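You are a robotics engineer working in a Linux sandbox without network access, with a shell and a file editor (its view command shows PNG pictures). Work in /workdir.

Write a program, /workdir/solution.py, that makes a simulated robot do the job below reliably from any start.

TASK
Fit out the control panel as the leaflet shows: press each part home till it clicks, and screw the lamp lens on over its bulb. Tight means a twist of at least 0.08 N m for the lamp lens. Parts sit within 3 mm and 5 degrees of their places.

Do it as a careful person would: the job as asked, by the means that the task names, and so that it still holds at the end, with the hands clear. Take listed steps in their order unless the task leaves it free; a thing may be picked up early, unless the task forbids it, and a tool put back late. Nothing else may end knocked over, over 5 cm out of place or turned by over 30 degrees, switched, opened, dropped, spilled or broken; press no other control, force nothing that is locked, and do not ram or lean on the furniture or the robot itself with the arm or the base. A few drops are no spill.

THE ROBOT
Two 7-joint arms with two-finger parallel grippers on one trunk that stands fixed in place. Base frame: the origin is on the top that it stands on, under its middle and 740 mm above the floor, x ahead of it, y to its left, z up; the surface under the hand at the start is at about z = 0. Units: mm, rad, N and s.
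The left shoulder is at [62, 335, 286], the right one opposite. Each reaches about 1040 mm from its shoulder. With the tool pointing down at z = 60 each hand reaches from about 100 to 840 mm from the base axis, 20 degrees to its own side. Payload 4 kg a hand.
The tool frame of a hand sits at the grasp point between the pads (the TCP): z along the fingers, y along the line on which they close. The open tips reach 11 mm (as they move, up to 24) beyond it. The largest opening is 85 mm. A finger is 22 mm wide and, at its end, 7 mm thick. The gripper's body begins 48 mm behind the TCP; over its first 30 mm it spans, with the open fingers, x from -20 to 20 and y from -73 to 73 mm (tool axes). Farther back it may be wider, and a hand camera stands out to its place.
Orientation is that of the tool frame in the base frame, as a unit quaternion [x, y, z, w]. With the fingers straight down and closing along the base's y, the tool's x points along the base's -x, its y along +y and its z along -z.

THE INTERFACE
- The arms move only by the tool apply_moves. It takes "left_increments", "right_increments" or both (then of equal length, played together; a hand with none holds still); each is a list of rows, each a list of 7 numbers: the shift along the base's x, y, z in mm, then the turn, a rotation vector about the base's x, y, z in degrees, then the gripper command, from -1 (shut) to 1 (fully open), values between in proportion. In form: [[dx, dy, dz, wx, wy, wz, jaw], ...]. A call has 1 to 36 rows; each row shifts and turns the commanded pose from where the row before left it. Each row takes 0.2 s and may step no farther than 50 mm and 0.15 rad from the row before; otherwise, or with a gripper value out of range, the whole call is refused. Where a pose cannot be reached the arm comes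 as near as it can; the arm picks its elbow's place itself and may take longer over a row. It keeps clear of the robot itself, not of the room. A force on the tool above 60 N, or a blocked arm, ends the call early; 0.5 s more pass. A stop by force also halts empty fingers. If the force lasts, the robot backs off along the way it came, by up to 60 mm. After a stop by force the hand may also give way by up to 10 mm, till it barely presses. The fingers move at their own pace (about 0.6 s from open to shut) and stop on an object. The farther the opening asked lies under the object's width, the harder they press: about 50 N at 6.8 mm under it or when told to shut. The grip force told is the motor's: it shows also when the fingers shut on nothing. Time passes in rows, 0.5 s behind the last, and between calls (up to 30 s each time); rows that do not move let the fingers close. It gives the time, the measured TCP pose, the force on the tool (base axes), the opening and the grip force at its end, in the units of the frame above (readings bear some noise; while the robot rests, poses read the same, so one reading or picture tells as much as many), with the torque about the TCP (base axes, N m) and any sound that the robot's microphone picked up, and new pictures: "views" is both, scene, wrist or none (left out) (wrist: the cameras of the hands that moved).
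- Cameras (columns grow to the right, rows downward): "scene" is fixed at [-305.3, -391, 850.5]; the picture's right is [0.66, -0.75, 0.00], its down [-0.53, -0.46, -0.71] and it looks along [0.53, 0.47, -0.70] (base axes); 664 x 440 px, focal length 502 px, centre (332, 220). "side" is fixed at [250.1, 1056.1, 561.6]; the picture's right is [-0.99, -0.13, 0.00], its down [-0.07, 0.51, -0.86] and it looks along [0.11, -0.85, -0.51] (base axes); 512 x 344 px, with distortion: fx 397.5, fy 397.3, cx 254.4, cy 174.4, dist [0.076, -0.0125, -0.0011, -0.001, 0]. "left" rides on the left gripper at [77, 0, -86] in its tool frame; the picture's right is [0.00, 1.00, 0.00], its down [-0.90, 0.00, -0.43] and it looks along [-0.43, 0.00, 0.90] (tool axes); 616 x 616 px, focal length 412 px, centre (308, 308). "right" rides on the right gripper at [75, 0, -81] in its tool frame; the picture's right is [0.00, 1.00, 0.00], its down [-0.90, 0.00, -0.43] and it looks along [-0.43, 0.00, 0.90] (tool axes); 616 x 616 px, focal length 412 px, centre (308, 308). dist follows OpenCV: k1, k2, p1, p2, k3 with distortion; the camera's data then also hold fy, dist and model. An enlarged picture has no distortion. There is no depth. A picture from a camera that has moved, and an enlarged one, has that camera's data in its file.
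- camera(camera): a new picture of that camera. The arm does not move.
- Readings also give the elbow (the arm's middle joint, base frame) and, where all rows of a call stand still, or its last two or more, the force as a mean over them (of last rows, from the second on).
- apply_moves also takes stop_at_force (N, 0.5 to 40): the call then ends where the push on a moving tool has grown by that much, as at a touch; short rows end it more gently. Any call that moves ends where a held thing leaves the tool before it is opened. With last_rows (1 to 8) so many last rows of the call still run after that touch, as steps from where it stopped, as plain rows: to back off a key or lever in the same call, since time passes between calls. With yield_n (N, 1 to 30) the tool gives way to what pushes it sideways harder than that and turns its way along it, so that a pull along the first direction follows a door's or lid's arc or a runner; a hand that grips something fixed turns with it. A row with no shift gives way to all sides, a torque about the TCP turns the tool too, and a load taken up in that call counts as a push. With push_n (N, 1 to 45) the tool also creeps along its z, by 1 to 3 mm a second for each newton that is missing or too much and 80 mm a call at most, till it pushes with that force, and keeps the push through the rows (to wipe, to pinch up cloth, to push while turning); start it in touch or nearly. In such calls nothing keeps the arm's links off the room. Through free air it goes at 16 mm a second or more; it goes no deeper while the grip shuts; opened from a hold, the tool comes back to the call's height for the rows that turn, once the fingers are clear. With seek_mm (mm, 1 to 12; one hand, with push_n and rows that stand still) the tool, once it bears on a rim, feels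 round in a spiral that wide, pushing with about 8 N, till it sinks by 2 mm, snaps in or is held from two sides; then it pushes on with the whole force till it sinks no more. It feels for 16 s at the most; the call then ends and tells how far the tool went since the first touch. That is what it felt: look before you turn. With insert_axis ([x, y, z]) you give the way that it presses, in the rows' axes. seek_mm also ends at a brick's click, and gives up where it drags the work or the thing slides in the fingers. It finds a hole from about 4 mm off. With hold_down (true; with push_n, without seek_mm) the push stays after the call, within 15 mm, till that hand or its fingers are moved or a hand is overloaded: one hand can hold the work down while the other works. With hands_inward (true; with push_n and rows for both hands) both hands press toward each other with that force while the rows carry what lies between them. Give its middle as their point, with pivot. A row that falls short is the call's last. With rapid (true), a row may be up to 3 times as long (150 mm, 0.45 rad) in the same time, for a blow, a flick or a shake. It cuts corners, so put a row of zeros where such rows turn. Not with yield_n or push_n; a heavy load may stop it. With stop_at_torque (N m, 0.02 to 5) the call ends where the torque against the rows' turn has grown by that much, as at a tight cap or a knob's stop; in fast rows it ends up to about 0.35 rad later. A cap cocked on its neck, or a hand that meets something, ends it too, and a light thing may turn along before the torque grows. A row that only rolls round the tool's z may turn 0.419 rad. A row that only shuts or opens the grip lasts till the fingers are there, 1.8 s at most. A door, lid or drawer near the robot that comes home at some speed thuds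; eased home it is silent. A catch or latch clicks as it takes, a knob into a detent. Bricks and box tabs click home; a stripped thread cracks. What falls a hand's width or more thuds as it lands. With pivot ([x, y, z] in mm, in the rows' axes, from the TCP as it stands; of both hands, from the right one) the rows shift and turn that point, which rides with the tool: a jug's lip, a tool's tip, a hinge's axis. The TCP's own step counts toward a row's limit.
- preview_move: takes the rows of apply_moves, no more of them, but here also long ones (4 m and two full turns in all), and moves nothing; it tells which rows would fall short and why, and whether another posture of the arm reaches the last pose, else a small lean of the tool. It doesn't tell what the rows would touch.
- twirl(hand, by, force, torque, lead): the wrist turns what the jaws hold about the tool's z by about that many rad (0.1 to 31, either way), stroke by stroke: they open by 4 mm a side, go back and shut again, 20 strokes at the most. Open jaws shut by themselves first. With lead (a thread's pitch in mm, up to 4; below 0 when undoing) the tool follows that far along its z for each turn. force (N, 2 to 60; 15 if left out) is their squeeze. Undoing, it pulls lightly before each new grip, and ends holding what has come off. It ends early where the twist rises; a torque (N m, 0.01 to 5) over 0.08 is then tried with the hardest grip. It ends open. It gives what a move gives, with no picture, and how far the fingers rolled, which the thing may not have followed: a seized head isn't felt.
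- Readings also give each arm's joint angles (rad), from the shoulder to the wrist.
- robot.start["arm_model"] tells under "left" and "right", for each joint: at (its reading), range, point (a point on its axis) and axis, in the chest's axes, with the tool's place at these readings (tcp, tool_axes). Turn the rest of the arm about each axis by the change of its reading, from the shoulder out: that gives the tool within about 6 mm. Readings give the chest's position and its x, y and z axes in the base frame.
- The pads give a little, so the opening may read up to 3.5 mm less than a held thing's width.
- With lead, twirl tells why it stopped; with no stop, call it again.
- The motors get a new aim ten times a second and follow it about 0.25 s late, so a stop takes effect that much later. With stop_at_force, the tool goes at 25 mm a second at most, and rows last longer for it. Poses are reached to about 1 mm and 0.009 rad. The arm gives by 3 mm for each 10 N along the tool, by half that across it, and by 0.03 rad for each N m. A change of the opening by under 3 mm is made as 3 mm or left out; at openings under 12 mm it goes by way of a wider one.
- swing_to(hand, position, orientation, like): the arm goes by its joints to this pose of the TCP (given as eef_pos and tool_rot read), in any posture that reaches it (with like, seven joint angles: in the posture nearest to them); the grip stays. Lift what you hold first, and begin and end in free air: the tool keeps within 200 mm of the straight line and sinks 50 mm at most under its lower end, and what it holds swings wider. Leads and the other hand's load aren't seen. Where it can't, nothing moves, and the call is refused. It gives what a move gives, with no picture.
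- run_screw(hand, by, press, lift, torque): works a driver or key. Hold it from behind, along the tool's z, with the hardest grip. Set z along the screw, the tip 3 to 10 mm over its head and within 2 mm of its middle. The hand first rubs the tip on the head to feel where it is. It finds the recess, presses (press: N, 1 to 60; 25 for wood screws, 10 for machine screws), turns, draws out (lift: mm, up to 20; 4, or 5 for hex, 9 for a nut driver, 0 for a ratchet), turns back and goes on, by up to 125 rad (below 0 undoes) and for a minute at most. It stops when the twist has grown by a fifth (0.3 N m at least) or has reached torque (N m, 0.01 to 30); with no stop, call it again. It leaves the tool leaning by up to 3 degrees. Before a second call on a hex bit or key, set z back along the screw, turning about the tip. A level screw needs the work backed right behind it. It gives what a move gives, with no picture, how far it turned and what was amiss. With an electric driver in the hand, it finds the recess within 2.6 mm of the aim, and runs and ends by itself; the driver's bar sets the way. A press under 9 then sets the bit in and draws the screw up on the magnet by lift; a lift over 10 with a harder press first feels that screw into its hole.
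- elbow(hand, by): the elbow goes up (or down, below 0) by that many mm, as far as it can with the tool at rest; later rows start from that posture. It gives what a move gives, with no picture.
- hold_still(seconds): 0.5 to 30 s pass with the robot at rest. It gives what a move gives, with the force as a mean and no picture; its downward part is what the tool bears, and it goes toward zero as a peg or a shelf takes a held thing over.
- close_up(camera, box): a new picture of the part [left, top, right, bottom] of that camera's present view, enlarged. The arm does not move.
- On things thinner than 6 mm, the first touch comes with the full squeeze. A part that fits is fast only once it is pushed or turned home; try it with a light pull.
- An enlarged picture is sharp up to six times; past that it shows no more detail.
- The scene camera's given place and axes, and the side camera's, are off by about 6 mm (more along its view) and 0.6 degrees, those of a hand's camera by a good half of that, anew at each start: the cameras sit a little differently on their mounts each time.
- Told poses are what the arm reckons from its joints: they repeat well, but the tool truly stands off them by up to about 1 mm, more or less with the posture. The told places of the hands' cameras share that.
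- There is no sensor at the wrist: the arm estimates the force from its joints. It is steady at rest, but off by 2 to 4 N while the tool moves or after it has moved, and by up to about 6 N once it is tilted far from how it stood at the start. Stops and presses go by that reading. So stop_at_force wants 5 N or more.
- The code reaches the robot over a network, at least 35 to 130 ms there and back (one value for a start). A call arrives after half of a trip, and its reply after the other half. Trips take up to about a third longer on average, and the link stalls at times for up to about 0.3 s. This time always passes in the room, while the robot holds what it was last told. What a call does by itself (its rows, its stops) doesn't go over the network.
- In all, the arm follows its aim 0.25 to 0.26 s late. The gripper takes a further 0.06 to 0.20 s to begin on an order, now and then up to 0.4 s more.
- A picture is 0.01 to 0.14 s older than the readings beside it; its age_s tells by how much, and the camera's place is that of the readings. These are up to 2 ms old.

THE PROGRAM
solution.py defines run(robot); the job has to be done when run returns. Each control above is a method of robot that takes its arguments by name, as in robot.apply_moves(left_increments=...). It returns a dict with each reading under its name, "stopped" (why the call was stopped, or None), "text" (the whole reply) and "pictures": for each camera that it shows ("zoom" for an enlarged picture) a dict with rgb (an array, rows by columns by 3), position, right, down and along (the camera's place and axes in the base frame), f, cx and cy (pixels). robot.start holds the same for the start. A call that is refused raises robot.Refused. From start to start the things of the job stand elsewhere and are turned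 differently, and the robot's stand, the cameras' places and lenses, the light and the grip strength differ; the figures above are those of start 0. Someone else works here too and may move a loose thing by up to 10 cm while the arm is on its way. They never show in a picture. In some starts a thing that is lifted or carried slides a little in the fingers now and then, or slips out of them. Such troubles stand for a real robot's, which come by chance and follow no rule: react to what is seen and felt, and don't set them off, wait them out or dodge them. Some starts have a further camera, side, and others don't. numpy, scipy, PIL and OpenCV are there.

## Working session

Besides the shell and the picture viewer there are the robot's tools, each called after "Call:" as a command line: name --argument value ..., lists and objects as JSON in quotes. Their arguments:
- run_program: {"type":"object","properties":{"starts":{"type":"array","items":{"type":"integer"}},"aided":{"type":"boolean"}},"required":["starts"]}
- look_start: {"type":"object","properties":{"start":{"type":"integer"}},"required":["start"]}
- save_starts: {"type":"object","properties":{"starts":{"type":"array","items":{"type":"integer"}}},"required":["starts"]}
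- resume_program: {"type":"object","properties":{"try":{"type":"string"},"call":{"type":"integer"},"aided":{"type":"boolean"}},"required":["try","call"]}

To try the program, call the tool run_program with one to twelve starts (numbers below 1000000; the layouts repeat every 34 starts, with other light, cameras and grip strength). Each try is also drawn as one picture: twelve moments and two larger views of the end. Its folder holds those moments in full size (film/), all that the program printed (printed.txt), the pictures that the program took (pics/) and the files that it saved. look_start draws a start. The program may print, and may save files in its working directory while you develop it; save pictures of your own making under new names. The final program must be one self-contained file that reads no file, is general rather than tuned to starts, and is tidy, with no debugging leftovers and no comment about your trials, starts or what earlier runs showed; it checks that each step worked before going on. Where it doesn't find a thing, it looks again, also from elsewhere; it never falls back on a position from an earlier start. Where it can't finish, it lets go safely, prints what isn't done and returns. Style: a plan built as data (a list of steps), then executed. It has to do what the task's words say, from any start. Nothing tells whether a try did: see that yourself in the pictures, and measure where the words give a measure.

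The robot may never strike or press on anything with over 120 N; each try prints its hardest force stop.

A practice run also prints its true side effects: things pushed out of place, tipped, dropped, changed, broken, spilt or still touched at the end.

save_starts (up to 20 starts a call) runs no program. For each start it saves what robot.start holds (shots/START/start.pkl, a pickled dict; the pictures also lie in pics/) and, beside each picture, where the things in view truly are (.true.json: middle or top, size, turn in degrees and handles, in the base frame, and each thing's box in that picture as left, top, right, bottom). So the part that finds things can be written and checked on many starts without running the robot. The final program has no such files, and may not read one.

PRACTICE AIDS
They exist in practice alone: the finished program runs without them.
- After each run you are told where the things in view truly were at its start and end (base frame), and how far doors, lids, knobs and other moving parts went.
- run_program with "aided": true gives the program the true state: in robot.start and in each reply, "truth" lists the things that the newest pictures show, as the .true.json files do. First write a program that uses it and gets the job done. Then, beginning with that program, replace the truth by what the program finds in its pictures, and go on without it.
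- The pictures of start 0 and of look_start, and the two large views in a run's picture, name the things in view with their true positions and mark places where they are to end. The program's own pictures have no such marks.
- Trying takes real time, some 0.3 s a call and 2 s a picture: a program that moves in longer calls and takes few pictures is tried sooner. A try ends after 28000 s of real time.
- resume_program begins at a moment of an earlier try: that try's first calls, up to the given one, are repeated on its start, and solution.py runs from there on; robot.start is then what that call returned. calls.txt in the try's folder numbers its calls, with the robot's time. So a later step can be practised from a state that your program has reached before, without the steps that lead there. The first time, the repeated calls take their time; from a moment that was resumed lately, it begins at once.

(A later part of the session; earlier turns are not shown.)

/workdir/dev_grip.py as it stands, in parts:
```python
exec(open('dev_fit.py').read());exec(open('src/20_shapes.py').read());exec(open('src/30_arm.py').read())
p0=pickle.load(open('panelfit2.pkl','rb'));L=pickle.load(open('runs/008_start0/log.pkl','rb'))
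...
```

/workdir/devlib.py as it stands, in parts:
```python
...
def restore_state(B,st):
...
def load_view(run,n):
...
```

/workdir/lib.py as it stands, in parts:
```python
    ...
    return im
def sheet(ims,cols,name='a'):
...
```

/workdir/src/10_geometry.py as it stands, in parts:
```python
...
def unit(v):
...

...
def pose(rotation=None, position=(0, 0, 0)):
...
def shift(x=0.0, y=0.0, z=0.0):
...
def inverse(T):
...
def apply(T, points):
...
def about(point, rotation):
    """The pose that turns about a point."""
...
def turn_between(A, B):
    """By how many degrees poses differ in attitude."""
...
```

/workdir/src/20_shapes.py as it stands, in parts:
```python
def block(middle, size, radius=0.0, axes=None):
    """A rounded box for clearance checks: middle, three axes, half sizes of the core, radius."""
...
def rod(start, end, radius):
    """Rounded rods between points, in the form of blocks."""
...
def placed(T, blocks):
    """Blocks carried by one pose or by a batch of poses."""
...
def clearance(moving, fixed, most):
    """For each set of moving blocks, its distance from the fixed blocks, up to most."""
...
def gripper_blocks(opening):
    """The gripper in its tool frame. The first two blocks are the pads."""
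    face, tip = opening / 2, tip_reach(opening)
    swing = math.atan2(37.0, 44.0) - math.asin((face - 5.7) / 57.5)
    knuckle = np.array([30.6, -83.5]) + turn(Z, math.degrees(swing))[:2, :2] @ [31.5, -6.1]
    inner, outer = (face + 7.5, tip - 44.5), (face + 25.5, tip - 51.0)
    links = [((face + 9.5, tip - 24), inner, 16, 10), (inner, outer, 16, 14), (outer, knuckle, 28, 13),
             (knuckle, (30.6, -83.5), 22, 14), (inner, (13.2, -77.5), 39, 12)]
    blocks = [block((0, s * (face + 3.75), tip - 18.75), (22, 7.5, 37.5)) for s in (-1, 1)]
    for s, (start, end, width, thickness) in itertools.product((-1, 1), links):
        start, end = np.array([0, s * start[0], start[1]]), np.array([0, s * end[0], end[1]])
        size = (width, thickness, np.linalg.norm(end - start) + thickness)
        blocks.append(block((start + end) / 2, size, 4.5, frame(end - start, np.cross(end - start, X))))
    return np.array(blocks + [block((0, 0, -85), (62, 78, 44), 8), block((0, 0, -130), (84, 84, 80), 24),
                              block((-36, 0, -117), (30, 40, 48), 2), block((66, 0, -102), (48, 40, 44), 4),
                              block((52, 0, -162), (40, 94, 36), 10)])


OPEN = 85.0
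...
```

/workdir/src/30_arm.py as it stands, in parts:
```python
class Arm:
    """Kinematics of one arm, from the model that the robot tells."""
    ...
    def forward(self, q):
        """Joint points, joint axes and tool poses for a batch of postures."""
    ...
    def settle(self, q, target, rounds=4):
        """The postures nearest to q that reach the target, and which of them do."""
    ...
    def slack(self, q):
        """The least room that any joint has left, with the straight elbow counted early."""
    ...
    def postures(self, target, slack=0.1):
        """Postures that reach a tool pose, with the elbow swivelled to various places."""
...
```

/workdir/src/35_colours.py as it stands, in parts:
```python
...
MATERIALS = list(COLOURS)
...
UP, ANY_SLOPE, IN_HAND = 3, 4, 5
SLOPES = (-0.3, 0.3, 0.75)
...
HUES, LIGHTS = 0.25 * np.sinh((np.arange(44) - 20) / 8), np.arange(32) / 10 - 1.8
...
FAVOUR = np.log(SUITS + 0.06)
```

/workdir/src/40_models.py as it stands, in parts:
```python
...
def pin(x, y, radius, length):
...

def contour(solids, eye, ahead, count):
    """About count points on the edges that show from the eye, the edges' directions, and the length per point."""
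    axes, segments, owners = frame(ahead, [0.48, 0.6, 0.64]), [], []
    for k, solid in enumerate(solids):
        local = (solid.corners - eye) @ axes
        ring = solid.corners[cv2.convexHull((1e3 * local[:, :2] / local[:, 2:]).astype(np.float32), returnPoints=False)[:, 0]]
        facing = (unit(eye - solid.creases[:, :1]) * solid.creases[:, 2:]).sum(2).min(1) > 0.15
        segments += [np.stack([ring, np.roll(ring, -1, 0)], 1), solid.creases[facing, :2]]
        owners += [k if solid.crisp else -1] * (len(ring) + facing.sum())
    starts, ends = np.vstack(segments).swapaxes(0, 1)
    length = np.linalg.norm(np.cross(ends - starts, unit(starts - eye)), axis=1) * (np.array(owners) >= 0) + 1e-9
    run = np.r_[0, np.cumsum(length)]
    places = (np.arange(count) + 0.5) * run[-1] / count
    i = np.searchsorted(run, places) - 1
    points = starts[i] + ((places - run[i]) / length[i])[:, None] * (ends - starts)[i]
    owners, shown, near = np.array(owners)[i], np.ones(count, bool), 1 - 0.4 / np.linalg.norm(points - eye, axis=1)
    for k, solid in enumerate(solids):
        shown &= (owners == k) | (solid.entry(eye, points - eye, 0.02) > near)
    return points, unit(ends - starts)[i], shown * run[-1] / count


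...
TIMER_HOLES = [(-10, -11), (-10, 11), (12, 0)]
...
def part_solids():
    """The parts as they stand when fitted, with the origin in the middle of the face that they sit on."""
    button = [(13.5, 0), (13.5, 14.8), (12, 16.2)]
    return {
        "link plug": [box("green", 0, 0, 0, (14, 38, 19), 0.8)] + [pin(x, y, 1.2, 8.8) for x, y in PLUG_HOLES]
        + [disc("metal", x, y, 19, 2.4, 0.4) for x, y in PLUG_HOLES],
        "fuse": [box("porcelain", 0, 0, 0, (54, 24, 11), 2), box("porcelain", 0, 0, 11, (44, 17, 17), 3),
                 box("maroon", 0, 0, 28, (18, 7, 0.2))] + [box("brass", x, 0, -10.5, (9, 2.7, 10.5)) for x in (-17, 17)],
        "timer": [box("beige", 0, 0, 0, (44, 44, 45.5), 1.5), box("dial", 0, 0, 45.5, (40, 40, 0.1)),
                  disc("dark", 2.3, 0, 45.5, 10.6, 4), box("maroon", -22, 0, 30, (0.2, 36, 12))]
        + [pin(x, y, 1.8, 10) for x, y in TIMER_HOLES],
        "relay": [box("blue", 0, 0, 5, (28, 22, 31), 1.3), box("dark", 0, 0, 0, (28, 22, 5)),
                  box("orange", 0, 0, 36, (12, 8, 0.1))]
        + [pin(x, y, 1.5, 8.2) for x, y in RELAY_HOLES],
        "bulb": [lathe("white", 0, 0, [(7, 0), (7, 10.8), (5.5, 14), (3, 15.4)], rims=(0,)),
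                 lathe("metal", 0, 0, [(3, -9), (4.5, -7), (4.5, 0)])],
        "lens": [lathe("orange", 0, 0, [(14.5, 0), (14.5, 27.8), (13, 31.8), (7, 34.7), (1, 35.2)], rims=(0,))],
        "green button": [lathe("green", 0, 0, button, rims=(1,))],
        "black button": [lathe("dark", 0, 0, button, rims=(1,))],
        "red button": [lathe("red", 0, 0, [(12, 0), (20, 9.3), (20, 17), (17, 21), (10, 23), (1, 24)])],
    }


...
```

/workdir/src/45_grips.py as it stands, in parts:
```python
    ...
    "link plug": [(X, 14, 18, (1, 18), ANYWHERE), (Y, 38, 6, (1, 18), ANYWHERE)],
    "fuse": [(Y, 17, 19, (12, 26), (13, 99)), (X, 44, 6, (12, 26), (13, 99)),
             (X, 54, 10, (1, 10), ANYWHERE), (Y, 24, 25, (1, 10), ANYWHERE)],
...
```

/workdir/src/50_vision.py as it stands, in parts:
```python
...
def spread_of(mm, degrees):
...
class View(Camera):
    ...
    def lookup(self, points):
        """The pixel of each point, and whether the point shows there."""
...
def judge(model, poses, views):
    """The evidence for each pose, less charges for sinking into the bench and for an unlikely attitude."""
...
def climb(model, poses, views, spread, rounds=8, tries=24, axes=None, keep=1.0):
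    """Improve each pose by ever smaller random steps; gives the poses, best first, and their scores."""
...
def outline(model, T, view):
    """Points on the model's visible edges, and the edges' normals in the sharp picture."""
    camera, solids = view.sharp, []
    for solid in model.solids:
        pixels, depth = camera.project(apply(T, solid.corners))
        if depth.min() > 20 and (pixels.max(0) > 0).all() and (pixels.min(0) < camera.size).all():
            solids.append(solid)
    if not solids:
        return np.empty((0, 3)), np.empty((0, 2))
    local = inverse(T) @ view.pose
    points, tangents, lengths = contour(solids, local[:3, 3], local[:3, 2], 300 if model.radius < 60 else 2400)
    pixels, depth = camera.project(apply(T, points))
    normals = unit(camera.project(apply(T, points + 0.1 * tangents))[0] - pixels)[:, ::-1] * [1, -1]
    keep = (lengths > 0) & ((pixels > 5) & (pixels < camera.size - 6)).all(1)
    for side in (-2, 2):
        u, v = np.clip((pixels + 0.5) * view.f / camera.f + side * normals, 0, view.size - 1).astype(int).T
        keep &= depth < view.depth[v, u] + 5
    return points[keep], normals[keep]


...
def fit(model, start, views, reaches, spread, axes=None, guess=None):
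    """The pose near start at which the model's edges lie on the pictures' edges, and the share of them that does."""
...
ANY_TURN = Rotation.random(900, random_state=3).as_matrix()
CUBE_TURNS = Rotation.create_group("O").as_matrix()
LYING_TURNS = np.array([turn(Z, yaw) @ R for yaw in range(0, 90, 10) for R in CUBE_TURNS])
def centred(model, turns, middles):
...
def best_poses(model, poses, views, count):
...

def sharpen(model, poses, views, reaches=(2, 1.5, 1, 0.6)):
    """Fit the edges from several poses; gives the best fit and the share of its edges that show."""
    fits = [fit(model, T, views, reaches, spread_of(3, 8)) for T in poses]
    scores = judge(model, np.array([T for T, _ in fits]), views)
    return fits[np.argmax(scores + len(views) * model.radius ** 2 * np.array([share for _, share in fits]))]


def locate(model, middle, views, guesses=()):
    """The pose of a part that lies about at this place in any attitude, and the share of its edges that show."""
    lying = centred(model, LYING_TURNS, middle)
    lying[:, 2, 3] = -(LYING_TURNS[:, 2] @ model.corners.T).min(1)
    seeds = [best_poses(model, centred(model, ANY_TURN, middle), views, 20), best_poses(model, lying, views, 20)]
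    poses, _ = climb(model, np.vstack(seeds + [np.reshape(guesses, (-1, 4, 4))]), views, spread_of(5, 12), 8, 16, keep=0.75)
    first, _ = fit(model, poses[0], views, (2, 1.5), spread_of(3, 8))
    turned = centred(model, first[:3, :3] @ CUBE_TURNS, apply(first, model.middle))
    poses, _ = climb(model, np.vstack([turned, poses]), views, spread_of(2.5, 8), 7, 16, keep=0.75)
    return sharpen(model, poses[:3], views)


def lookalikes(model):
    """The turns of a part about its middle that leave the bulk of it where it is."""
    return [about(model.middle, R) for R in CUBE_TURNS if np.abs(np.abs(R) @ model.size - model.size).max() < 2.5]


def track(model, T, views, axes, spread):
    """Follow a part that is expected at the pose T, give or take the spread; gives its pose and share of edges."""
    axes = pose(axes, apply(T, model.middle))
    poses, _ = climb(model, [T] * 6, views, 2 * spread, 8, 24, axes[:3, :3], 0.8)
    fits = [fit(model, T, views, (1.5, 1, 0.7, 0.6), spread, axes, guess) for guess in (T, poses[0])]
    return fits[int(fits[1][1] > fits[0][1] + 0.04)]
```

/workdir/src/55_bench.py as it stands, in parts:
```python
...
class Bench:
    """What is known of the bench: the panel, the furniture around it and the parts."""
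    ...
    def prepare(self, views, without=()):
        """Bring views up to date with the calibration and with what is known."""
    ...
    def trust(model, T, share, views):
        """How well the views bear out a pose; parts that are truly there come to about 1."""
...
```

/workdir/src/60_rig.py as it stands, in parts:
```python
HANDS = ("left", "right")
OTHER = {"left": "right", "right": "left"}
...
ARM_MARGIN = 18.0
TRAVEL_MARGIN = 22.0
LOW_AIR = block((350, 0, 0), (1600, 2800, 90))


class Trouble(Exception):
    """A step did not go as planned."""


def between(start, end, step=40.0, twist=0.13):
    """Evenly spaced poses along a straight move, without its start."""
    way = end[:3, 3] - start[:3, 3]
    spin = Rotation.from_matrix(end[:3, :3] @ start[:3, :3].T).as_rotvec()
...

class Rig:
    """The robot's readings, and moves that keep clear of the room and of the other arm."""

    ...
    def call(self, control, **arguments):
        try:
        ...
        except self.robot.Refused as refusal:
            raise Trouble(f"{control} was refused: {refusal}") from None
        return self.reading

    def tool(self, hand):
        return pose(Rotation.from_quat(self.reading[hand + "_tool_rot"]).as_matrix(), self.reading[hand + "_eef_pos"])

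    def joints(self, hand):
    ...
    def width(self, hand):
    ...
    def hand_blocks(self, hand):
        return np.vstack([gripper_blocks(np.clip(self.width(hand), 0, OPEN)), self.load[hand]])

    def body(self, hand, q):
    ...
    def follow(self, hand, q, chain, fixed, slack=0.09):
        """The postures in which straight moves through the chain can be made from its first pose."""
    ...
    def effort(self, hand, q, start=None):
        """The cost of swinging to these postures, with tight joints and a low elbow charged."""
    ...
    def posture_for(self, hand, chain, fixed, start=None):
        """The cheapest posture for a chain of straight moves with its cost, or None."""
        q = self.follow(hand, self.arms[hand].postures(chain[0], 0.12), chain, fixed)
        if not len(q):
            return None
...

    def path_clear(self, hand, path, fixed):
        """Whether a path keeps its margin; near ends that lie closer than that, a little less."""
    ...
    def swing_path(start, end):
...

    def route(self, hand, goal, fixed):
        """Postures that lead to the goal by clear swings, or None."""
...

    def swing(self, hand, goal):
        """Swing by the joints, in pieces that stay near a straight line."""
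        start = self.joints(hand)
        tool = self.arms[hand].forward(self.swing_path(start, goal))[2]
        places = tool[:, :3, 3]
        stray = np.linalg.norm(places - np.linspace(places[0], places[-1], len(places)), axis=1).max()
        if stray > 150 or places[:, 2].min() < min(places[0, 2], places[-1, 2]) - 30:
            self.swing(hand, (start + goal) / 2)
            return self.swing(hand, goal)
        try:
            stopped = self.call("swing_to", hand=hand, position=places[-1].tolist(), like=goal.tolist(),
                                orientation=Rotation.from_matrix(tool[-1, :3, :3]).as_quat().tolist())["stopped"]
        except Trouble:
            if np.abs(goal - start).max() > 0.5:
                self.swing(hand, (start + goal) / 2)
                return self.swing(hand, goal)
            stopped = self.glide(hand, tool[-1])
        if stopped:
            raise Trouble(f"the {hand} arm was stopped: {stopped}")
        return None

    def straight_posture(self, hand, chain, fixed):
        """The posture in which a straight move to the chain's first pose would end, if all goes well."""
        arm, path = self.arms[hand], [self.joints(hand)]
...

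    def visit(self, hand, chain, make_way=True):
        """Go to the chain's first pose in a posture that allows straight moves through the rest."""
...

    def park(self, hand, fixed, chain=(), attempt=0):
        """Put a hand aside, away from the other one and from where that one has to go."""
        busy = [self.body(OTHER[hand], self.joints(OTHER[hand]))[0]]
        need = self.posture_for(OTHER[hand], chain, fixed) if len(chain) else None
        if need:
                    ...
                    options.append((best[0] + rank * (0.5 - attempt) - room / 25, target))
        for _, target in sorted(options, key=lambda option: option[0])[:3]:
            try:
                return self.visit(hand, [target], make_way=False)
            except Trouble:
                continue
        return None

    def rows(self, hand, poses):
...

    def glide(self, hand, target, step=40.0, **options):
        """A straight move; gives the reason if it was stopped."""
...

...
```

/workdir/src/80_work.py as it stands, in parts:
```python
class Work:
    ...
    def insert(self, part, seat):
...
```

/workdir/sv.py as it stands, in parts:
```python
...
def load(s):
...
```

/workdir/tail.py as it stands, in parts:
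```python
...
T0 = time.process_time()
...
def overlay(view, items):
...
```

```bash
cd /workdir && grep -a "PROBE\|^no" runs/014_start22/log.txt | cut -c7-150 | sed 's/the arm would meet/meet/'
```

```text
col -20 0 0 85 dist 149 meet the robot's body hand [12.] which 15 3 links [43.]
col -20 0 0 35 dist 150 meet the robot's body hand [12.] which 15 3 links [42.]
col -20 0 90 85 dist 124 meet the robot's body hand [1.] which 8 3 links [17.]
col -20 0 90 35 dist 116 meet the robot's body hand [-0.] which 10 3 links [11.]
col -20 0 180 85 dist 105 meet the robot's body hand [6.] which 14 3 links [-12.]
col -20 25 0 85 dist 94 meet the robot's body hand [-0.] which 15 3 links [19.]
col -20 25 0 35 dist 96 meet the robot's body hand [1.] which 15 3 links [19.]
col -20 25 90 85 dist 105 meet the robot's body hand [4.] which 8 3 links [83.]
col -20 25 90 35 dist 85 meet the robot's body hand [2.] which 8 3 links [63.]
col -20 25 180 85 dist 65 meet the robot's body hand [11.] which 14 3 links [42.]
 -20 45 0
 -20 45 90
 -20 45 180
col -70 0 0 85 dist 145 meet the robot's body hand [6.] which 15 3 links [34.]
col -70 0 0 35 dist 146 meet the robot's body hand [8.] which 15 3 links [37.]
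col -70 0 90 85 dist 120 meet the robot's body hand [-4.] which 8 3 links [10.]
col -70 0 90 35 dist 115 meet the robot's body hand [-2.] which 10 3 links [5.]
col -70 0 180 85 dist 100 meet the robot's body hand [0.] which 14 3 links [-11.]
col -70 25 0 85 dist 90 meet the robot's body hand [-5.] which 15 3 links [66.]
col -70 25 0 35 dist 90 meet the robot's body hand [-4.] which 15 3 links [67.]
col -70 25 90 85 dist 100 meet the robot's body hand [-0.] which 8 3 links [77.]
col -70 25 90 35 dist 80 meet the robot's body hand [-4.] which 8 3 links [56.]
col -70 25 180 85 dist 60 meet the robot's body hand [6.] which 14 3 links [38.]
col -70 45 0 85 dist 55 None hand [2.] which 15 3 links [82.]
col -70 45 90 85 dist 90 meet the robot's body hand [-1.] which 1 3 links [83.]
col -70 45 180 85 dist 55 None hand [10.] which 0 3 links [33.]
 20 0 0
 20 0 0
 20 0 90
 20 0 90
 20 0 180
own 20 25 0 85 dist 105 joint 4, 5 at its end (1 is at the shoul hand [11.] which 15 4 links [150.]
own 20 25 0 35 dist 105 joint 4, 5 at its end (1 is at the shoul hand [11.] which 15 4 links [150.]
own 20 25 90 85 dist 104 joint 4, 5 at its end (1 is at the shoul hand [4.] which 8 4 links [150.]
own 20 25 90 35 dist 106 joint 4, 5 at its end (1 is at the shoul hand [23.] which 8 4 links [150.]
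own 20 25 180 85 dist 99 joint 4 at its end (1 is at the shoulder hand [45.] which 14 4 links [150.]
 20 45 0
 20 45 90
 20 45 180
trunk 0 0 0 85 dist 100 meet the robot's body hand [-8.] which 15 2 links [42.]
trunk 0 0 0 35 dist 101 meet the robot's body hand [-7.] which 15 2 links [44.]
trunk 0 0 90 85 dist 104 meet the robot's body hand [-35.] which 9 1 links [47.]
trunk 0 0 90 35 dist 89 meet the robot's body hand [-27.] which 9 1 links [31.]
trunk 0 0 180 85 dist 65 meet the robot's body hand [-18.] which 6 1 links [7.]
trunk 0 25 0 85 dist 55 None hand [-11.] which 12 1 links [52.]
trunk 0 25 0 35 dist 61 meet the robot's body hand [-6.] which 1 0 links [57.]
trunk 0 25 90 85 dist 100 meet the robot's body hand [-19.] which 9 1 links [85.]
trunk 0 25 90 35 dist 80 meet the robot's body hand [-20.] which 9 1 links [69.]
trunk 0 25 180 85 dist 55 None hand [-11.] which 12 1 links [52.]
nk 0 45 0
nk 0 45 90
nk 0 45 180
trunk 50 0 0 85 dist 104 meet the robot's body hand [-5.] which 15 2 links [43.]
trunk 50 0 0 35 dist 106 meet the robot's body hand [-3.] which 15 2 links [45.]
trunk 50 0 90 85 dist 105 meet the robot's body hand [-13.] which 8 0 links [-0.]
trunk 50 0 90 35 dist 90 meet the robot's body hand [-19.] which 9 1 links [-8.]
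trunk 50 0 180 85 dist 65 meet the robot's body hand [-17.] which 12 1 links [-15.]
trunk 50 25 0 85 dist 55 None hand [-9.] which 15 2 links [59.]
trunk 50 25 0 35 dist 60 meet the robot's body hand [-6.] which 0 0 links [63.]
trunk 50 25 90 85 dist 100 meet the robot's body hand [-0.] which 1 0 links [26.]
trunk 50 25 90 35 dist 80 meet the robot's body hand [-2.] which 1 0 links [24.]
trunk 50 25 180 85 dist 55 None hand [-7.] which 12 1 links [25.]
nk 50 45 0
nk 50 45 90
nk 50 45 180
```

```bash
cd /workdir
python3 - <<'P'
import re
p='src/60_rig.py'; s=open(p).read()
a=s.index('class Rig:'); b=s.index('    def tool(self, hand):')
s=s[:a]+'''def alike(A, B, mm, degrees):
    return np.linalg.norm(A[:3, 3] - B[:3, 3]) < mm and turn_between(A, B) < degrees


class Rig:
    """The robot's readings, and moves that keep clear of the room and of the other arm."""

    def __init__(self, robot, room):
        self.robot, self.room, self.reading = robot, room, robot.start
        chest = pose(np.array(robot.start["chest axes"]).T, robot.start["chest position"])
        self.arms = {hand: Arm(robot.start["arm_model"][hand], chest) for hand in HANDS}
        self.columns = np.array([rod(arm.shoulder * [1, 1, 0], arm.shoulder * [1, 1, 0.7], 56) for arm in self.arms.values()]
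                                + [block(arm.shoulder - 15 * Z, (116, 124, 150), 56) for arm in self.arms.values()])
        self.jaw = {hand: OPEN for hand in HANDS}
        self.loads, self.exits, self.barred, self.clicks = {}, {}, [], 0
        self.rng = np.random.default_rng(0)

    def call(self, control, **arguments):
        try:
            self.reading = getattr(self.robot, control)(**arguments)
        except self.robot.Refused as refusal:
            raise Trouble(f"{control} was refused: {refusal}") from None
        self.clicks += any(sound in str(self.reading.get("heard")) for sound in ("snap", "click"))
        for hand, part in self.loads.items():
            part.pose = self.tool(hand) @ inverse(part.grip["pose"])
        return self.reading

    def holds(self, hand):
        """Whether the fingers still stand on the part that they took."""
        return hand in self.loads and self.width(hand) > max(0.6 * self.loads[hand].grip["width"], self.loads[hand].grip["width"] - 9)

    def check_loads(self):
        for hand, part in self.loads.items():
            if not self.holds(hand):
                raise Trouble(f"the {part.kind} has left the {hand} hand")

'''+s[b:]
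s=s.replace('''        return np.vstack([gripper_blocks(np.clip(self.width(hand), 0, OPEN)), self.load[hand]])
''','''        load = [placed(inverse(part.grip["pose"]), part.model.blocks) for holder, part in self.loads.items() if holder == hand]
        return np.vstack([gripper_blocks(np.clip(self.width(hand), 0, OPEN))] + load)
''')
s=s.replace('''        q = self.follow(hand, self.arms[hand].postures(chain[0], 0.12), chain, fixed)
''','''        if any(hand == other and alike(chain[-1], tool, 15, 12) for other, tool in self.barred):
            return None
        q = self.follow(hand, self.arms[hand].postures(chain[0], 0.12), chain, fixed)
''')
a=s.index('    def route(self'); b=s.index('    def swing(self')
s=s[:a]+'''    def toll(self, hand, start, end, fixed):
        """What a swing costs beyond its length: a part should be carried low, and nothing may be in the way."""
        path = self.swing_path(start, end)
        if not self.path_clear(hand, path, fixed):
            return np.inf
        return (hand in self.loads) * max(self.arms[hand].forward(path)[2][:, 2, 3].max() - 280, 0) / 60

    def route(self, hand, goal, fixed):
        """Postures that lead to the goal by clear swings, or None."""
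        arm, start = self.arms[hand], self.joints(hand)
        if self.toll(hand, start, goal, fixed) == 0:
            return [goal]
        share = np.r_[np.zeros(4), np.ones(4), self.rng.uniform(0, 1, 200)][:, None]
        stops = start + share * (goal - start)
        stops[8:] += self.rng.normal(0, 0.45, (200, 7))
        tools = arm.forward(stops)[2]
        places = tools[:, :3, 3]
        places[8::2] = places[0] + share[8::2] * (places[4] - places[0]) + self.rng.normal(0, 50, (100, 3))
        places[8:, 2] = np.maximum(places[8:, 2], np.tile([170, 250], 100))
        places[:8] += np.tile([[0, 0, 70], [0, 0, 150], [70, 0, 100], [-70, 0, 100]], (2, 1))
        stops, good = arm.settle(stops, tools, 8)
        stops = stops[good & (arm.slack(stops) > 0.12)]
        if len(stops):
            stops = stops[clearance(self.body(hand, stops), fixed, 40) > TRAVEL_MARGIN + 5][:80]
        nodes = np.vstack([start, goal, stops])
        cost, checked, best = np.abs(nodes[:, None] - nodes).max(2) + 0.3, set(), None
        for _ in range(300):
            length, before = dijkstra(cost, indices=0, return_predecessors=True)
            if not np.isfinite(length[1]) or best and best[0] < length[1] + 0.5:
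                break
            chain = [1]
            while chain[0]:
                chain.insert(0, before[chain[0]])
            for a, b in zip(chain, chain[1:]):
                if (a, b) not in checked:
                    checked.add((a, b))
                    cost[a, b] += self.toll(hand, nodes[a], nodes[b], fixed)
                if np.isinf(cost[a, b]):
                    break
            else:
                total = cost[chain[:-1], chain[1:]].sum()
                best = (total, chain) if not best or total < best[0] else best
        return best and list(nodes[best[1][1:]])

'''+s[b:]
a=s.index('    def swing(self'); b=s.index('    def straight_posture')
s=s[:a]+'''    def swing(self, hand, goal):
        """Swing by the joints, in pieces that stay near a straight line."""
        start = self.joints(hand)
        tools = self.arms[hand].forward(self.swing_path(start, goal))[2]
        places = tools[:, :3, 3]
        stray = np.linalg.norm(places - np.linspace(places[0], places[-1], len(places)), axis=1).max()
        if stray < 150 and places[:, 2].min() > min(places[0, 2], places[-1, 2]) - 30:
            try:
                self.call("swing_to", hand=hand, position=places[-1].tolist(), like=goal.tolist(),
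                          orientation=Rotation.from_matrix(tools[-1, :3, :3]).as_quat().tolist())
                return self.arrived(hand, tools[-1])
            except Refusal:
                if np.abs(goal - start).max() < 0.5:
                    return self.glide(hand, tools[-1])
        self.swing(hand, (start + goal) / 2)
        return self.swing(hand, goal)

    def arrived(self, hand, target):
        self.check_loads()
        if self.reading["stopped"] or not alike(self.tool(hand), target, 6, 3):
            raise Trouble(f"the {hand} hand didn't get to {np.round(target[:3, 3])}: {self.reading['stopped'] or 'out of reach'}")

'''+s[b:]
a=s.index('    def visit(self'); b=s.index('    def park(self')
s=s[:a]+'''    def travel(self, hand, chain, gap):
        """Go to the chain's first pose, if there is a way and the chain keeps this gap from the other arm."""
        fixed, other = self.fixed(hand), self.body(OTHER[hand], self.joints(OTHER[hand]))[0]
        best = self.posture_for(hand, chain, fixed)
        poses = np.array(chain[:1] + between(chain[0], chain[-1], 20.0))
        if not best or clearance(placed(poses, self.hand_blocks(hand)), other, ARM_GAP + 1).min() < gap:
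            return False
        end = self.straight_posture(hand, chain, fixed)
        if end is not None and self.effort(hand, end, end[0])[0] < self.effort(hand, best[1][None], best[1])[0] + 0.6:
            self.glide(hand, chain[0])
            return True
        stops = self.route(hand, best[1], fixed)
        for stop in stops or []:
            self.swing(hand, stop)
        return bool(stops)

    def visit(self, hand, chain, meeting=False):
        """Go to the chain's first pose in a posture that allows straight moves through the rest. The other
        hand makes way, unless the two are to meet."""
        for attempt in range(1 if meeting else 3):
            if attempt:
                self.park(OTHER[hand], chain, attempt - 1)
            if self.travel(hand, chain, -np.inf if meeting else ARM_GAP):
                return
        self.barred.append((hand, chain[-1]))
        raise Trouble(f"the {hand} hand finds no way to {np.round(chain[0][:3, 3])}")

'''+s[b:]
s=s.replace('''    def park(self, hand, fixed, chain=(), attempt=0):
        """Put a hand aside, away from the other one and from where that one has to go."""
        busy = [self.body(OTHER[hand], self.joints(OTHER[hand]))[0]]
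''','''    def park(self, hand, chain=(), attempt=0):
        """Put a hand aside, away from the other one and from where that one has to go."""
        fixed, busy = self.fixed(), [self.body(OTHER[hand], self.joints(OTHER[hand]))[0]]
''')
s=s.replace('''        for _, target in sorted(options, key=lambda option: option[0])[:3]:
            try:
                return self.visit(hand, [target], make_way=False)
            except Trouble:
                continue
        return None
''','''        return any(self.travel(hand, [target], ARM_GAP) for _, target in sorted(options, key=lambda option: option[0])[:4])
''')
a=s.index('    def glide(self')
s=s[:a]+'''    def play(self, hand, poses, **options):
        self.call("apply_moves", **{hand + "_increments": self.rows(hand, poses)}, **options)
        self.check_loads()

    def glide(self, hand, target):
        poses = between(self.tool(hand), target)
        for k in range(0, len(poses), 36):
            self.play(hand, poses[k:k + 36])
            if not self.reading["stopped"] and not alike(self.tool(hand), poses[k:k + 36][-1], 6, 3):
                self.barred.append((hand, target))
            self.arrived(hand, poses[k:k + 36][-1])

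    def feel(self, hand, target, force, step=5.0):
        """Move slowly till the hand is there or touches something; gives the distance that is left."""
        self.play(hand, between(self.tool(hand), target, step)[-36:], stop_at_force=force)
        return np.linalg.norm(self.tool(hand)[:3, 3] - target[:3, 3])

    def mind_exit(self, hand, outer, inner):
        """Note the straight way out, from an inner pose to an outer one, of a tight place that the hand enters."""
        way = unit(outer[:3, 3] - inner[:3, 3])
        self.exits[hand] = way, way @ outer[:3, 3]

    def withdraw(self, hand):
        if hand in self.exits:
            (way, level), tool = self.exits[hand], self.tool(hand)
            self.glide(hand, shift(*way * (level - way @ tool[:3, 3])) @ tool)
            del self.exits[hand]

    def set_jaw(self, hand, opening):
        opening = float(np.clip(opening, 0, OPEN))
        if abs(opening - self.jaw[hand]) > 0.5:
            self.jaw[hand] = opening
            self.play(hand, [self.tool(hand)])
        return self.width(hand)
'''
s=s.replace('''    """A step did not go as planned."""
''','''    """A step did not go as planned."""


class Refusal(Trouble):
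    """The robot would not make a call."""
''').replace('raise Trouble(f"{control} was refused','raise Refusal(f"{control} was refused').replace('TRAVEL_MARGIN = 22.0\n','TRAVEL_MARGIN = 22.0\nARM_GAP = 35.0\n')
open(p,'w').write(s)
p='src/20_shapes.py'; s=open(p).read()
s=s.replace('block((52, 0, -162), (40, 94, 36), 10)','block((54, 0, -162), (46, 98, 40), 10)')
open(p,'w').write(s)
p='src/45_grips.py'; s=open(p).read()
s=s.replace('"fuse": [(Y, 17, 19,','"fuse": [(Y, 18, 19,')
open(p,'w').write(s)
p='src/40_models.py'; s=open(p).read()
s=s.replace('(44, 17, 17), 3)','(44, 18, 17), 3)')
open(p,'w').write(s)
P
grep -a "timer" runs/012_start0/log.txt runs/011_start0/log.txt | cut -c1-220
```

```text
runs/012_start0/log.txt:[320.93 178.92  -0.16] [('red button', array([ 302., -313.,   14.]), 1.54), ('green button', array([210., -41.,   7.]), 1.43), ('lens', array([496., 403.,  14.]), 1.41), ('link plug', array([455.,
runs/012_start0/log.txt:===== timer 0 45.281181313
runs/012_start0/log.txt:  inspect timer views [39] trust 0.71 middle [468.5  52.9  33.2] moved [4.4 1.4 2.7] axis 88.6 turned 136.3 up [ 0.58 -0.82 -0.02]
runs/012_start0/log.txt:  inspect timer views [39, 40] trust 0.37 middle [473.4  54.6  30.4] moved [ 4.9  1.7 -2.9] axis 96.9 turned 98.3 up [ 0.24  0.14 -0.96]
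runs/012_start0/log.txt:<run_path>.Trouble: the timer isn't where it was
runs/011_start0/log.txt:[320.57 179.22  -0.27] [('red button', array([ 302., -313.,   14.]), 1.55), ('green button', array([210., -40.,   7.]), 1.45), ('lens', array([495., 403.,  15.]), 1.39), ('link plug', array([455.,
runs/011_start0/log.txt:===== timer 0 48.223074317
runs/011_start0/log.txt:  inspect timer views [39] trust 0.78 middle [467.6  52.6  32.3] moved [3.5 1.  1.7] axis 89.4 turned 128.3 up [ 0.74 -0.68 -0.01]
runs/011_start0/log.txt:  inspect timer views [39, 40] trust 0.80 middle [465.3  53.5  30.3] moved [-2.3  0.9 -2. ] axis 90.9 turned 123.9 up [0.05 0.83 0.55]
runs/011_start0/log.txt:  inspect timer views [39, 40, 41] trust 0.81 middle [464.4  53.5  31.3] moved [-0.9  0.1  1. ] axis 3.1 turned 179.7 up [-0.07 -0.81  0.59]
runs/011_start0/log.txt:  inspect timer views [42, 43] trust 0.75 middle [400.8 -91.6 110.6] moved [0.8 1.4 0.2] axis 5.0 turned 179.2 up [-0.    0.67  0.74]
runs/011_start0/log.txt:  aim timer: in hand [ 0.8   0.12 18.98] was [ 0.47  0.01 18.3 ] target [311.44  95.94  67.3 ] turn [-0.36  0.96 -0.22]
```

```bash
cd /workdir && python3 - <<'P'
import cv2,pickle,numpy as np
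ims=[]
for run,ns in (('011_start0',(39,40,41,42,43,44)),('012_start0',(39,40))):
  for n in ns:
    im=cv2.imdecode(pickle.load(open(f'runs/{run}/v{n:03d}.pkl','rb'))['rgb'],1)[...,::-1]
    ims.append(cv2.resize(im,(400,400),interpolation=cv2.INTER_AREA))
cv2.imwrite('pics/a.png',np.vstack([np.hstack(ims[:4]),np.hstack(ims[4:])]))
P
```

```text
(no output)
```

View /workdir/pics/a.png

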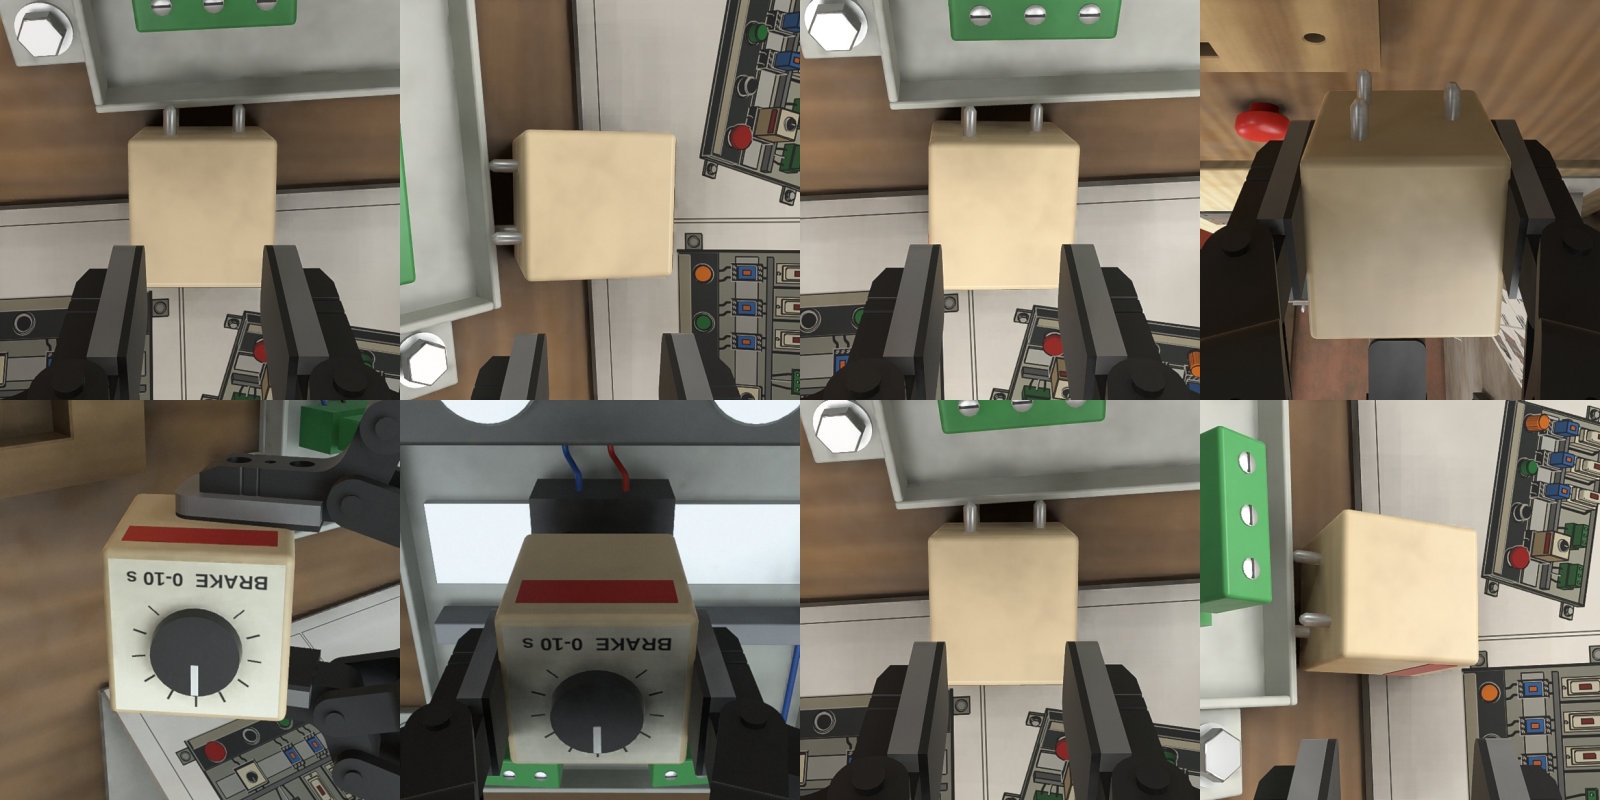

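```bash
cd /workdir && cat > t_timer.py <<'P'
exec(open('devlib.py').read())
B=Bench();M=B.models['timer']
def setup(run,ns,inhand=False):
    vs=[load_view(run,n) for n in ns];restore_state(B,vs[-1].d['state'])
    part=next(p for p in B.parts if p.kind=='timer')
    for v in vs: v.open_light=not inhand
    B.prepare(vs,[part]);return part,vs
if __name__=='__main__':
    part,vs=setup('011_start0',(42,43),True)
    T,sh=sharpen(M,[part.pose@t for t in lookalikes(M)],vs,(3,2,1.5,0.7));print(sh)
    ims=[overlay(v,[(M,T)],size=700) for v in vs]
    part,vs=setup('011_start0',(44,),True)
    T,sh=fit(M,part.pose,vs,(2,1.5,0.7),spread_of(2,3));print(sh)
    ims+=[overlay(v,[(M,T)],size=700) for v in vs]
    part,vs=setup('012_start0',(39,40))
    p2,_=setup('011_start0',(41,));T0=p2.pose
    part,vs=setup('012_start0',(39,40))
    T,sh=sharpen(M,[T0@t for t in lookalikes(M)],vs,(4,3,2,1.5,0.7));print(sh,T[2,:3])
    ims+=[overlay(vs[1],[(M,T)],size=700)]
    sheet(ims,2)
P
python3 t_timer.py
```

```text
0.7107938
0.56100184
0.8532511 [-0.01  0.87  0.5 ]
```

View /workdir/pics/a.png

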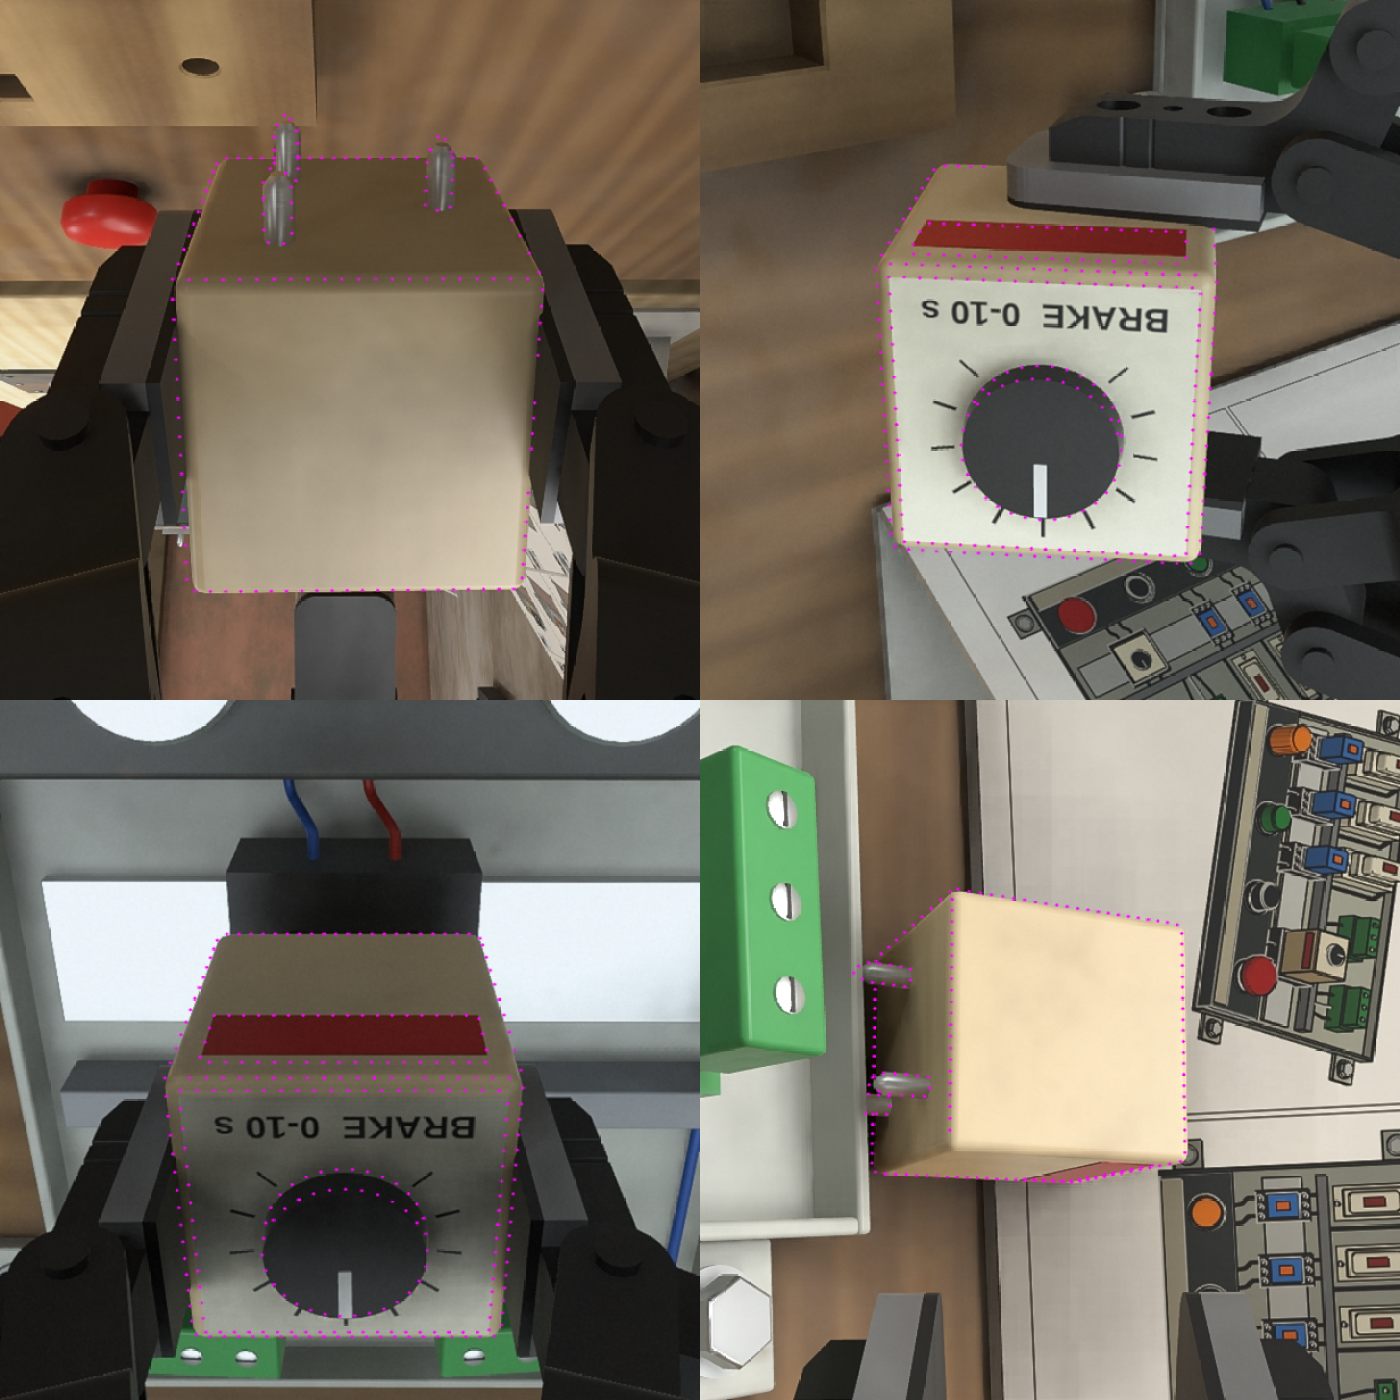

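```bash
cd /workdir && python3 - <<'P'
p='src/40_models.py'; s=open(p).read()
s=s.replace('''def contour(solids, eye, ahead, count):
    """About count points on the edges that show from the eye, the edges' directions, and the length per point."""''','''def contour(solids, eye, ahead, count=0, spacing=0.0):
    """Points on the edges that show from the eye, by count or spacing; the edges' directions; the length per point."""''')
s=s.replace('''    places = (np.arange(count) + 0.5) * run[-1] / count
''','''    count = count or int(run[-1] / spacing) + 1
    places = (np.arange(count) + 0.5) * run[-1] / count
''')
s=s.replace('[pin(x, y, 1.8, 10) for x, y in TIMER_HOLES]','[pin(x, y, 1.7, 9.3) for x, y in TIMER_HOLES]')
open(p,'w').write(s)
p='src/50_vision.py'; s=open(p).read()
s=s.replace("local[:3, 2], 300 if model.radius < 60 else 2400)","local[:3, 2], spacing=0.8 if model.radius < 60 else 3.0)")
a=s.index('def sharpen(');b=s.index('def track(')
s=s[:a]+'''def sharpen(model, poses, views, reaches=(2, 1.5, 1, 0.6)):
    """Fit the edges from several poses; gives the fit that explains most, and the share of its edges that show."""
    fits = [fit(model, T, views, reaches, spread_of(3, 8)) for T in poses]
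    matched = [(share - 0.4) * sum(len(outline(model, T, view)[0]) for view in views) for T, share in fits]
    return fits[np.argmax(judge(model, np.array([T for T, _ in fits]), views) + 10 * np.array(matched))]


def flipped(model, T, views):
    """The best fit among the turns of a part that leave the bulk of it where it is."""
    turns = [R for R in CUBE_TURNS if np.abs(np.abs(R) @ model.size - model.size).max() < 2.5]
    return sharpen(model, [T @ about(model.middle, R) for R in turns], views, (1.5, 1, 0.6))


def locate(model, middle, views, guesses=(), breadth=1):
    """The pose of a part that lies about at this place in any attitude, and the share of its edges that show."""
    lying = centred(model, LYING_TURNS, middle)
    lying[:, 2, 3] = -(LYING_TURNS[:, 2] @ model.corners.T).min(1)
    seeds = [best_poses(model, centred(model, ANY_TURN, middle), views, 20), best_poses(model, lying, views, 20)]
    poses, _ = climb(model, np.vstack(seeds), views, spread_of(5, 12), 8, 16, keep=0.7 + 0.03 * breadth)
    first, _ = sharpen(model, [*poses[:breadth], *guesses], views, (4, 2.5, 1.5, 1))
    turned = centred(model, first[:3, :3] @ CUBE_TURNS, apply(first, model.middle))
    poses, _ = climb(model, np.vstack([turned, poses]), views, spread_of(2.5, 8), 7, 16, keep=0.75)
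    return sharpen(model, [first, *poses[:2 + breadth // 2]], views)


'''+s[b:]
open(p,'w').write(s)
P
cat > t_timer2.py <<'P'
exec(open('t_timer.py').read().split("if __name__")[0])
rng=np.random.default_rng(0)
for run,ns in (('011_start0',(39,)),('011_start0',(40,)),('011_start0',(39,40)),('012_start0',(39,)),('012_start0',(40,)),('012_start0',(39,40))):
    part,vs=setup(run,ns)
    for k in range(2):
        t=time.time();T,sh=locate(M,part.middle+rng.normal(0,3,3),vs,[part.pose],6);T,sh=flipped(M,T,vs)
        print(run,ns,apply(T,M.middle),T[2,:3],round(sh,2),round(B.trust(M,T,sh,vs),2),round(time.time()-t,1))
P
python3 t_timer2.py
```

```text
011_start0 (39,) [463.66  51.77  30.44] [-0.03  0.87  0.5 ] 0.85 0.92 0.9
011_start0 (39,) [463.66  51.77  30.44] [-0.03  0.87  0.5 ] 0.85 0.92 0.9
011_start0 (40,) [466.85  53.08  28.83] [0.06 0.84 0.54] 0.7 0.82 0.9
011_start0 (40,) [464.81  52.19  30.81] [-0.    0.83  0.55] 0.82 0.89 0.9
011_start0 (39, 40) [463.96  53.61  31.77] [-0.06 -0.81  0.58] 0.73 0.83 1.7
011_start0 (39, 40) [464.54  51.57  30.81] [-0.03  0.84  0.55] 0.83 0.9 1.7
012_start0 (39,) [462.91  52.1   30.33] [-0.02  0.87  0.5 ] 0.89 0.96 0.9
012_start0 (39,) [462.91  52.1   30.33] [-0.02  0.87  0.5 ] 0.89 0.96 0.9
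012_start0 (40,) [474.66  55.52  33.05] [ 0.77 -0.07 -0.63] 0.52 0.49 0.9
012_start0 (40,) [463.24  51.88  31.03] [-0.    0.87  0.5 ] 0.89 0.75 0.9
012_start0 (39, 40) [463.12  52.26  30.65] [-0.01  0.87  0.5 ] 0.88 0.83 1.6
012_start0 (39, 40) [465.88  54.55  30.69] [-0.12 -0.79  0.59] 0.45 0.52 1.5
```

```bash
cd /workdir && cat > t_timer3.py <<'P'
exec(open('t_timer.py').read().split("if __name__")[0])
part,vs=setup('012_start0',(39,));T,sh=locate(M,part.middle,vs,[part.pose],6);T,sh=flipped(M,T,vs)
ims=[]
for run,n in (('011_start0',39),('011_start0',40),('012_start0',39),('012_start0',40)):
    part,(v,)=setup(run,(n,))
    for face in (X,-X,Y,-Y,-Z):
        sel=(M.normals@face>0.99)&(M.materials==MATERIALS.index('beige'))
        p=apply(T,M.points[sel]);nrm=T[:3,:3]@face
        if nrm@unit(v.eye-p.mean(0))<0.2: continue
        pix,_=v.lookup(p);t=v.tone[pix];l=t%len(LIGHTS);b=t//len(LIGHTS)%len(HUES);a=t//len(LIGHTS)//len(HUES)
        sh=sum(nrm[2]>s for s in SLOPES)
        print(run,n,'rise',round(nrm[2],2),np.median(v.rgb[pix],0),np.median(HUES[a]).round(2),np.median(HUES[b]).round(2),np.median(LIGHTS[l]).round(2),'fav',FAVOUR[MATERIALS.index('beige'),sh][t].mean().round(2),'usual',v.usual[pix].mean().round(2))
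    g=FAVOUR[MATERIALS.index('beige'),ANY_SLOPE].take(v.tone)-v.usual
    ims.append(cv2.resize(np.clip(np.dstack([-g,g,0*g])*128,0,255).astype(np.uint8),(400,400)))
sheet(ims,4)
P
python3 t_timer3.py
```

```text
011_start0 39 rise 0.87 [198. 177. 143.] 0.1 0.17 0.7 fav 0.0 usual -0.41
011_start0 40 rise 0.87 [219. 198. 160.] 0.1 0.17 0.7 fav 0.02 usual -0.45
012_start0 39 rise 0.87 [217. 195. 158.] 0.1 0.17 0.7 fav 0.02 usual -0.43
012_start0 40 rise 0.87 [247. 227. 190.] 0.1 0.13 0.8 fav -0.12 usual 0.05
012_start0 40 rise -0.5 [102.   95.5  75. ] 0.11 0.21 0.0 fav -0.32 usual -0.35
```

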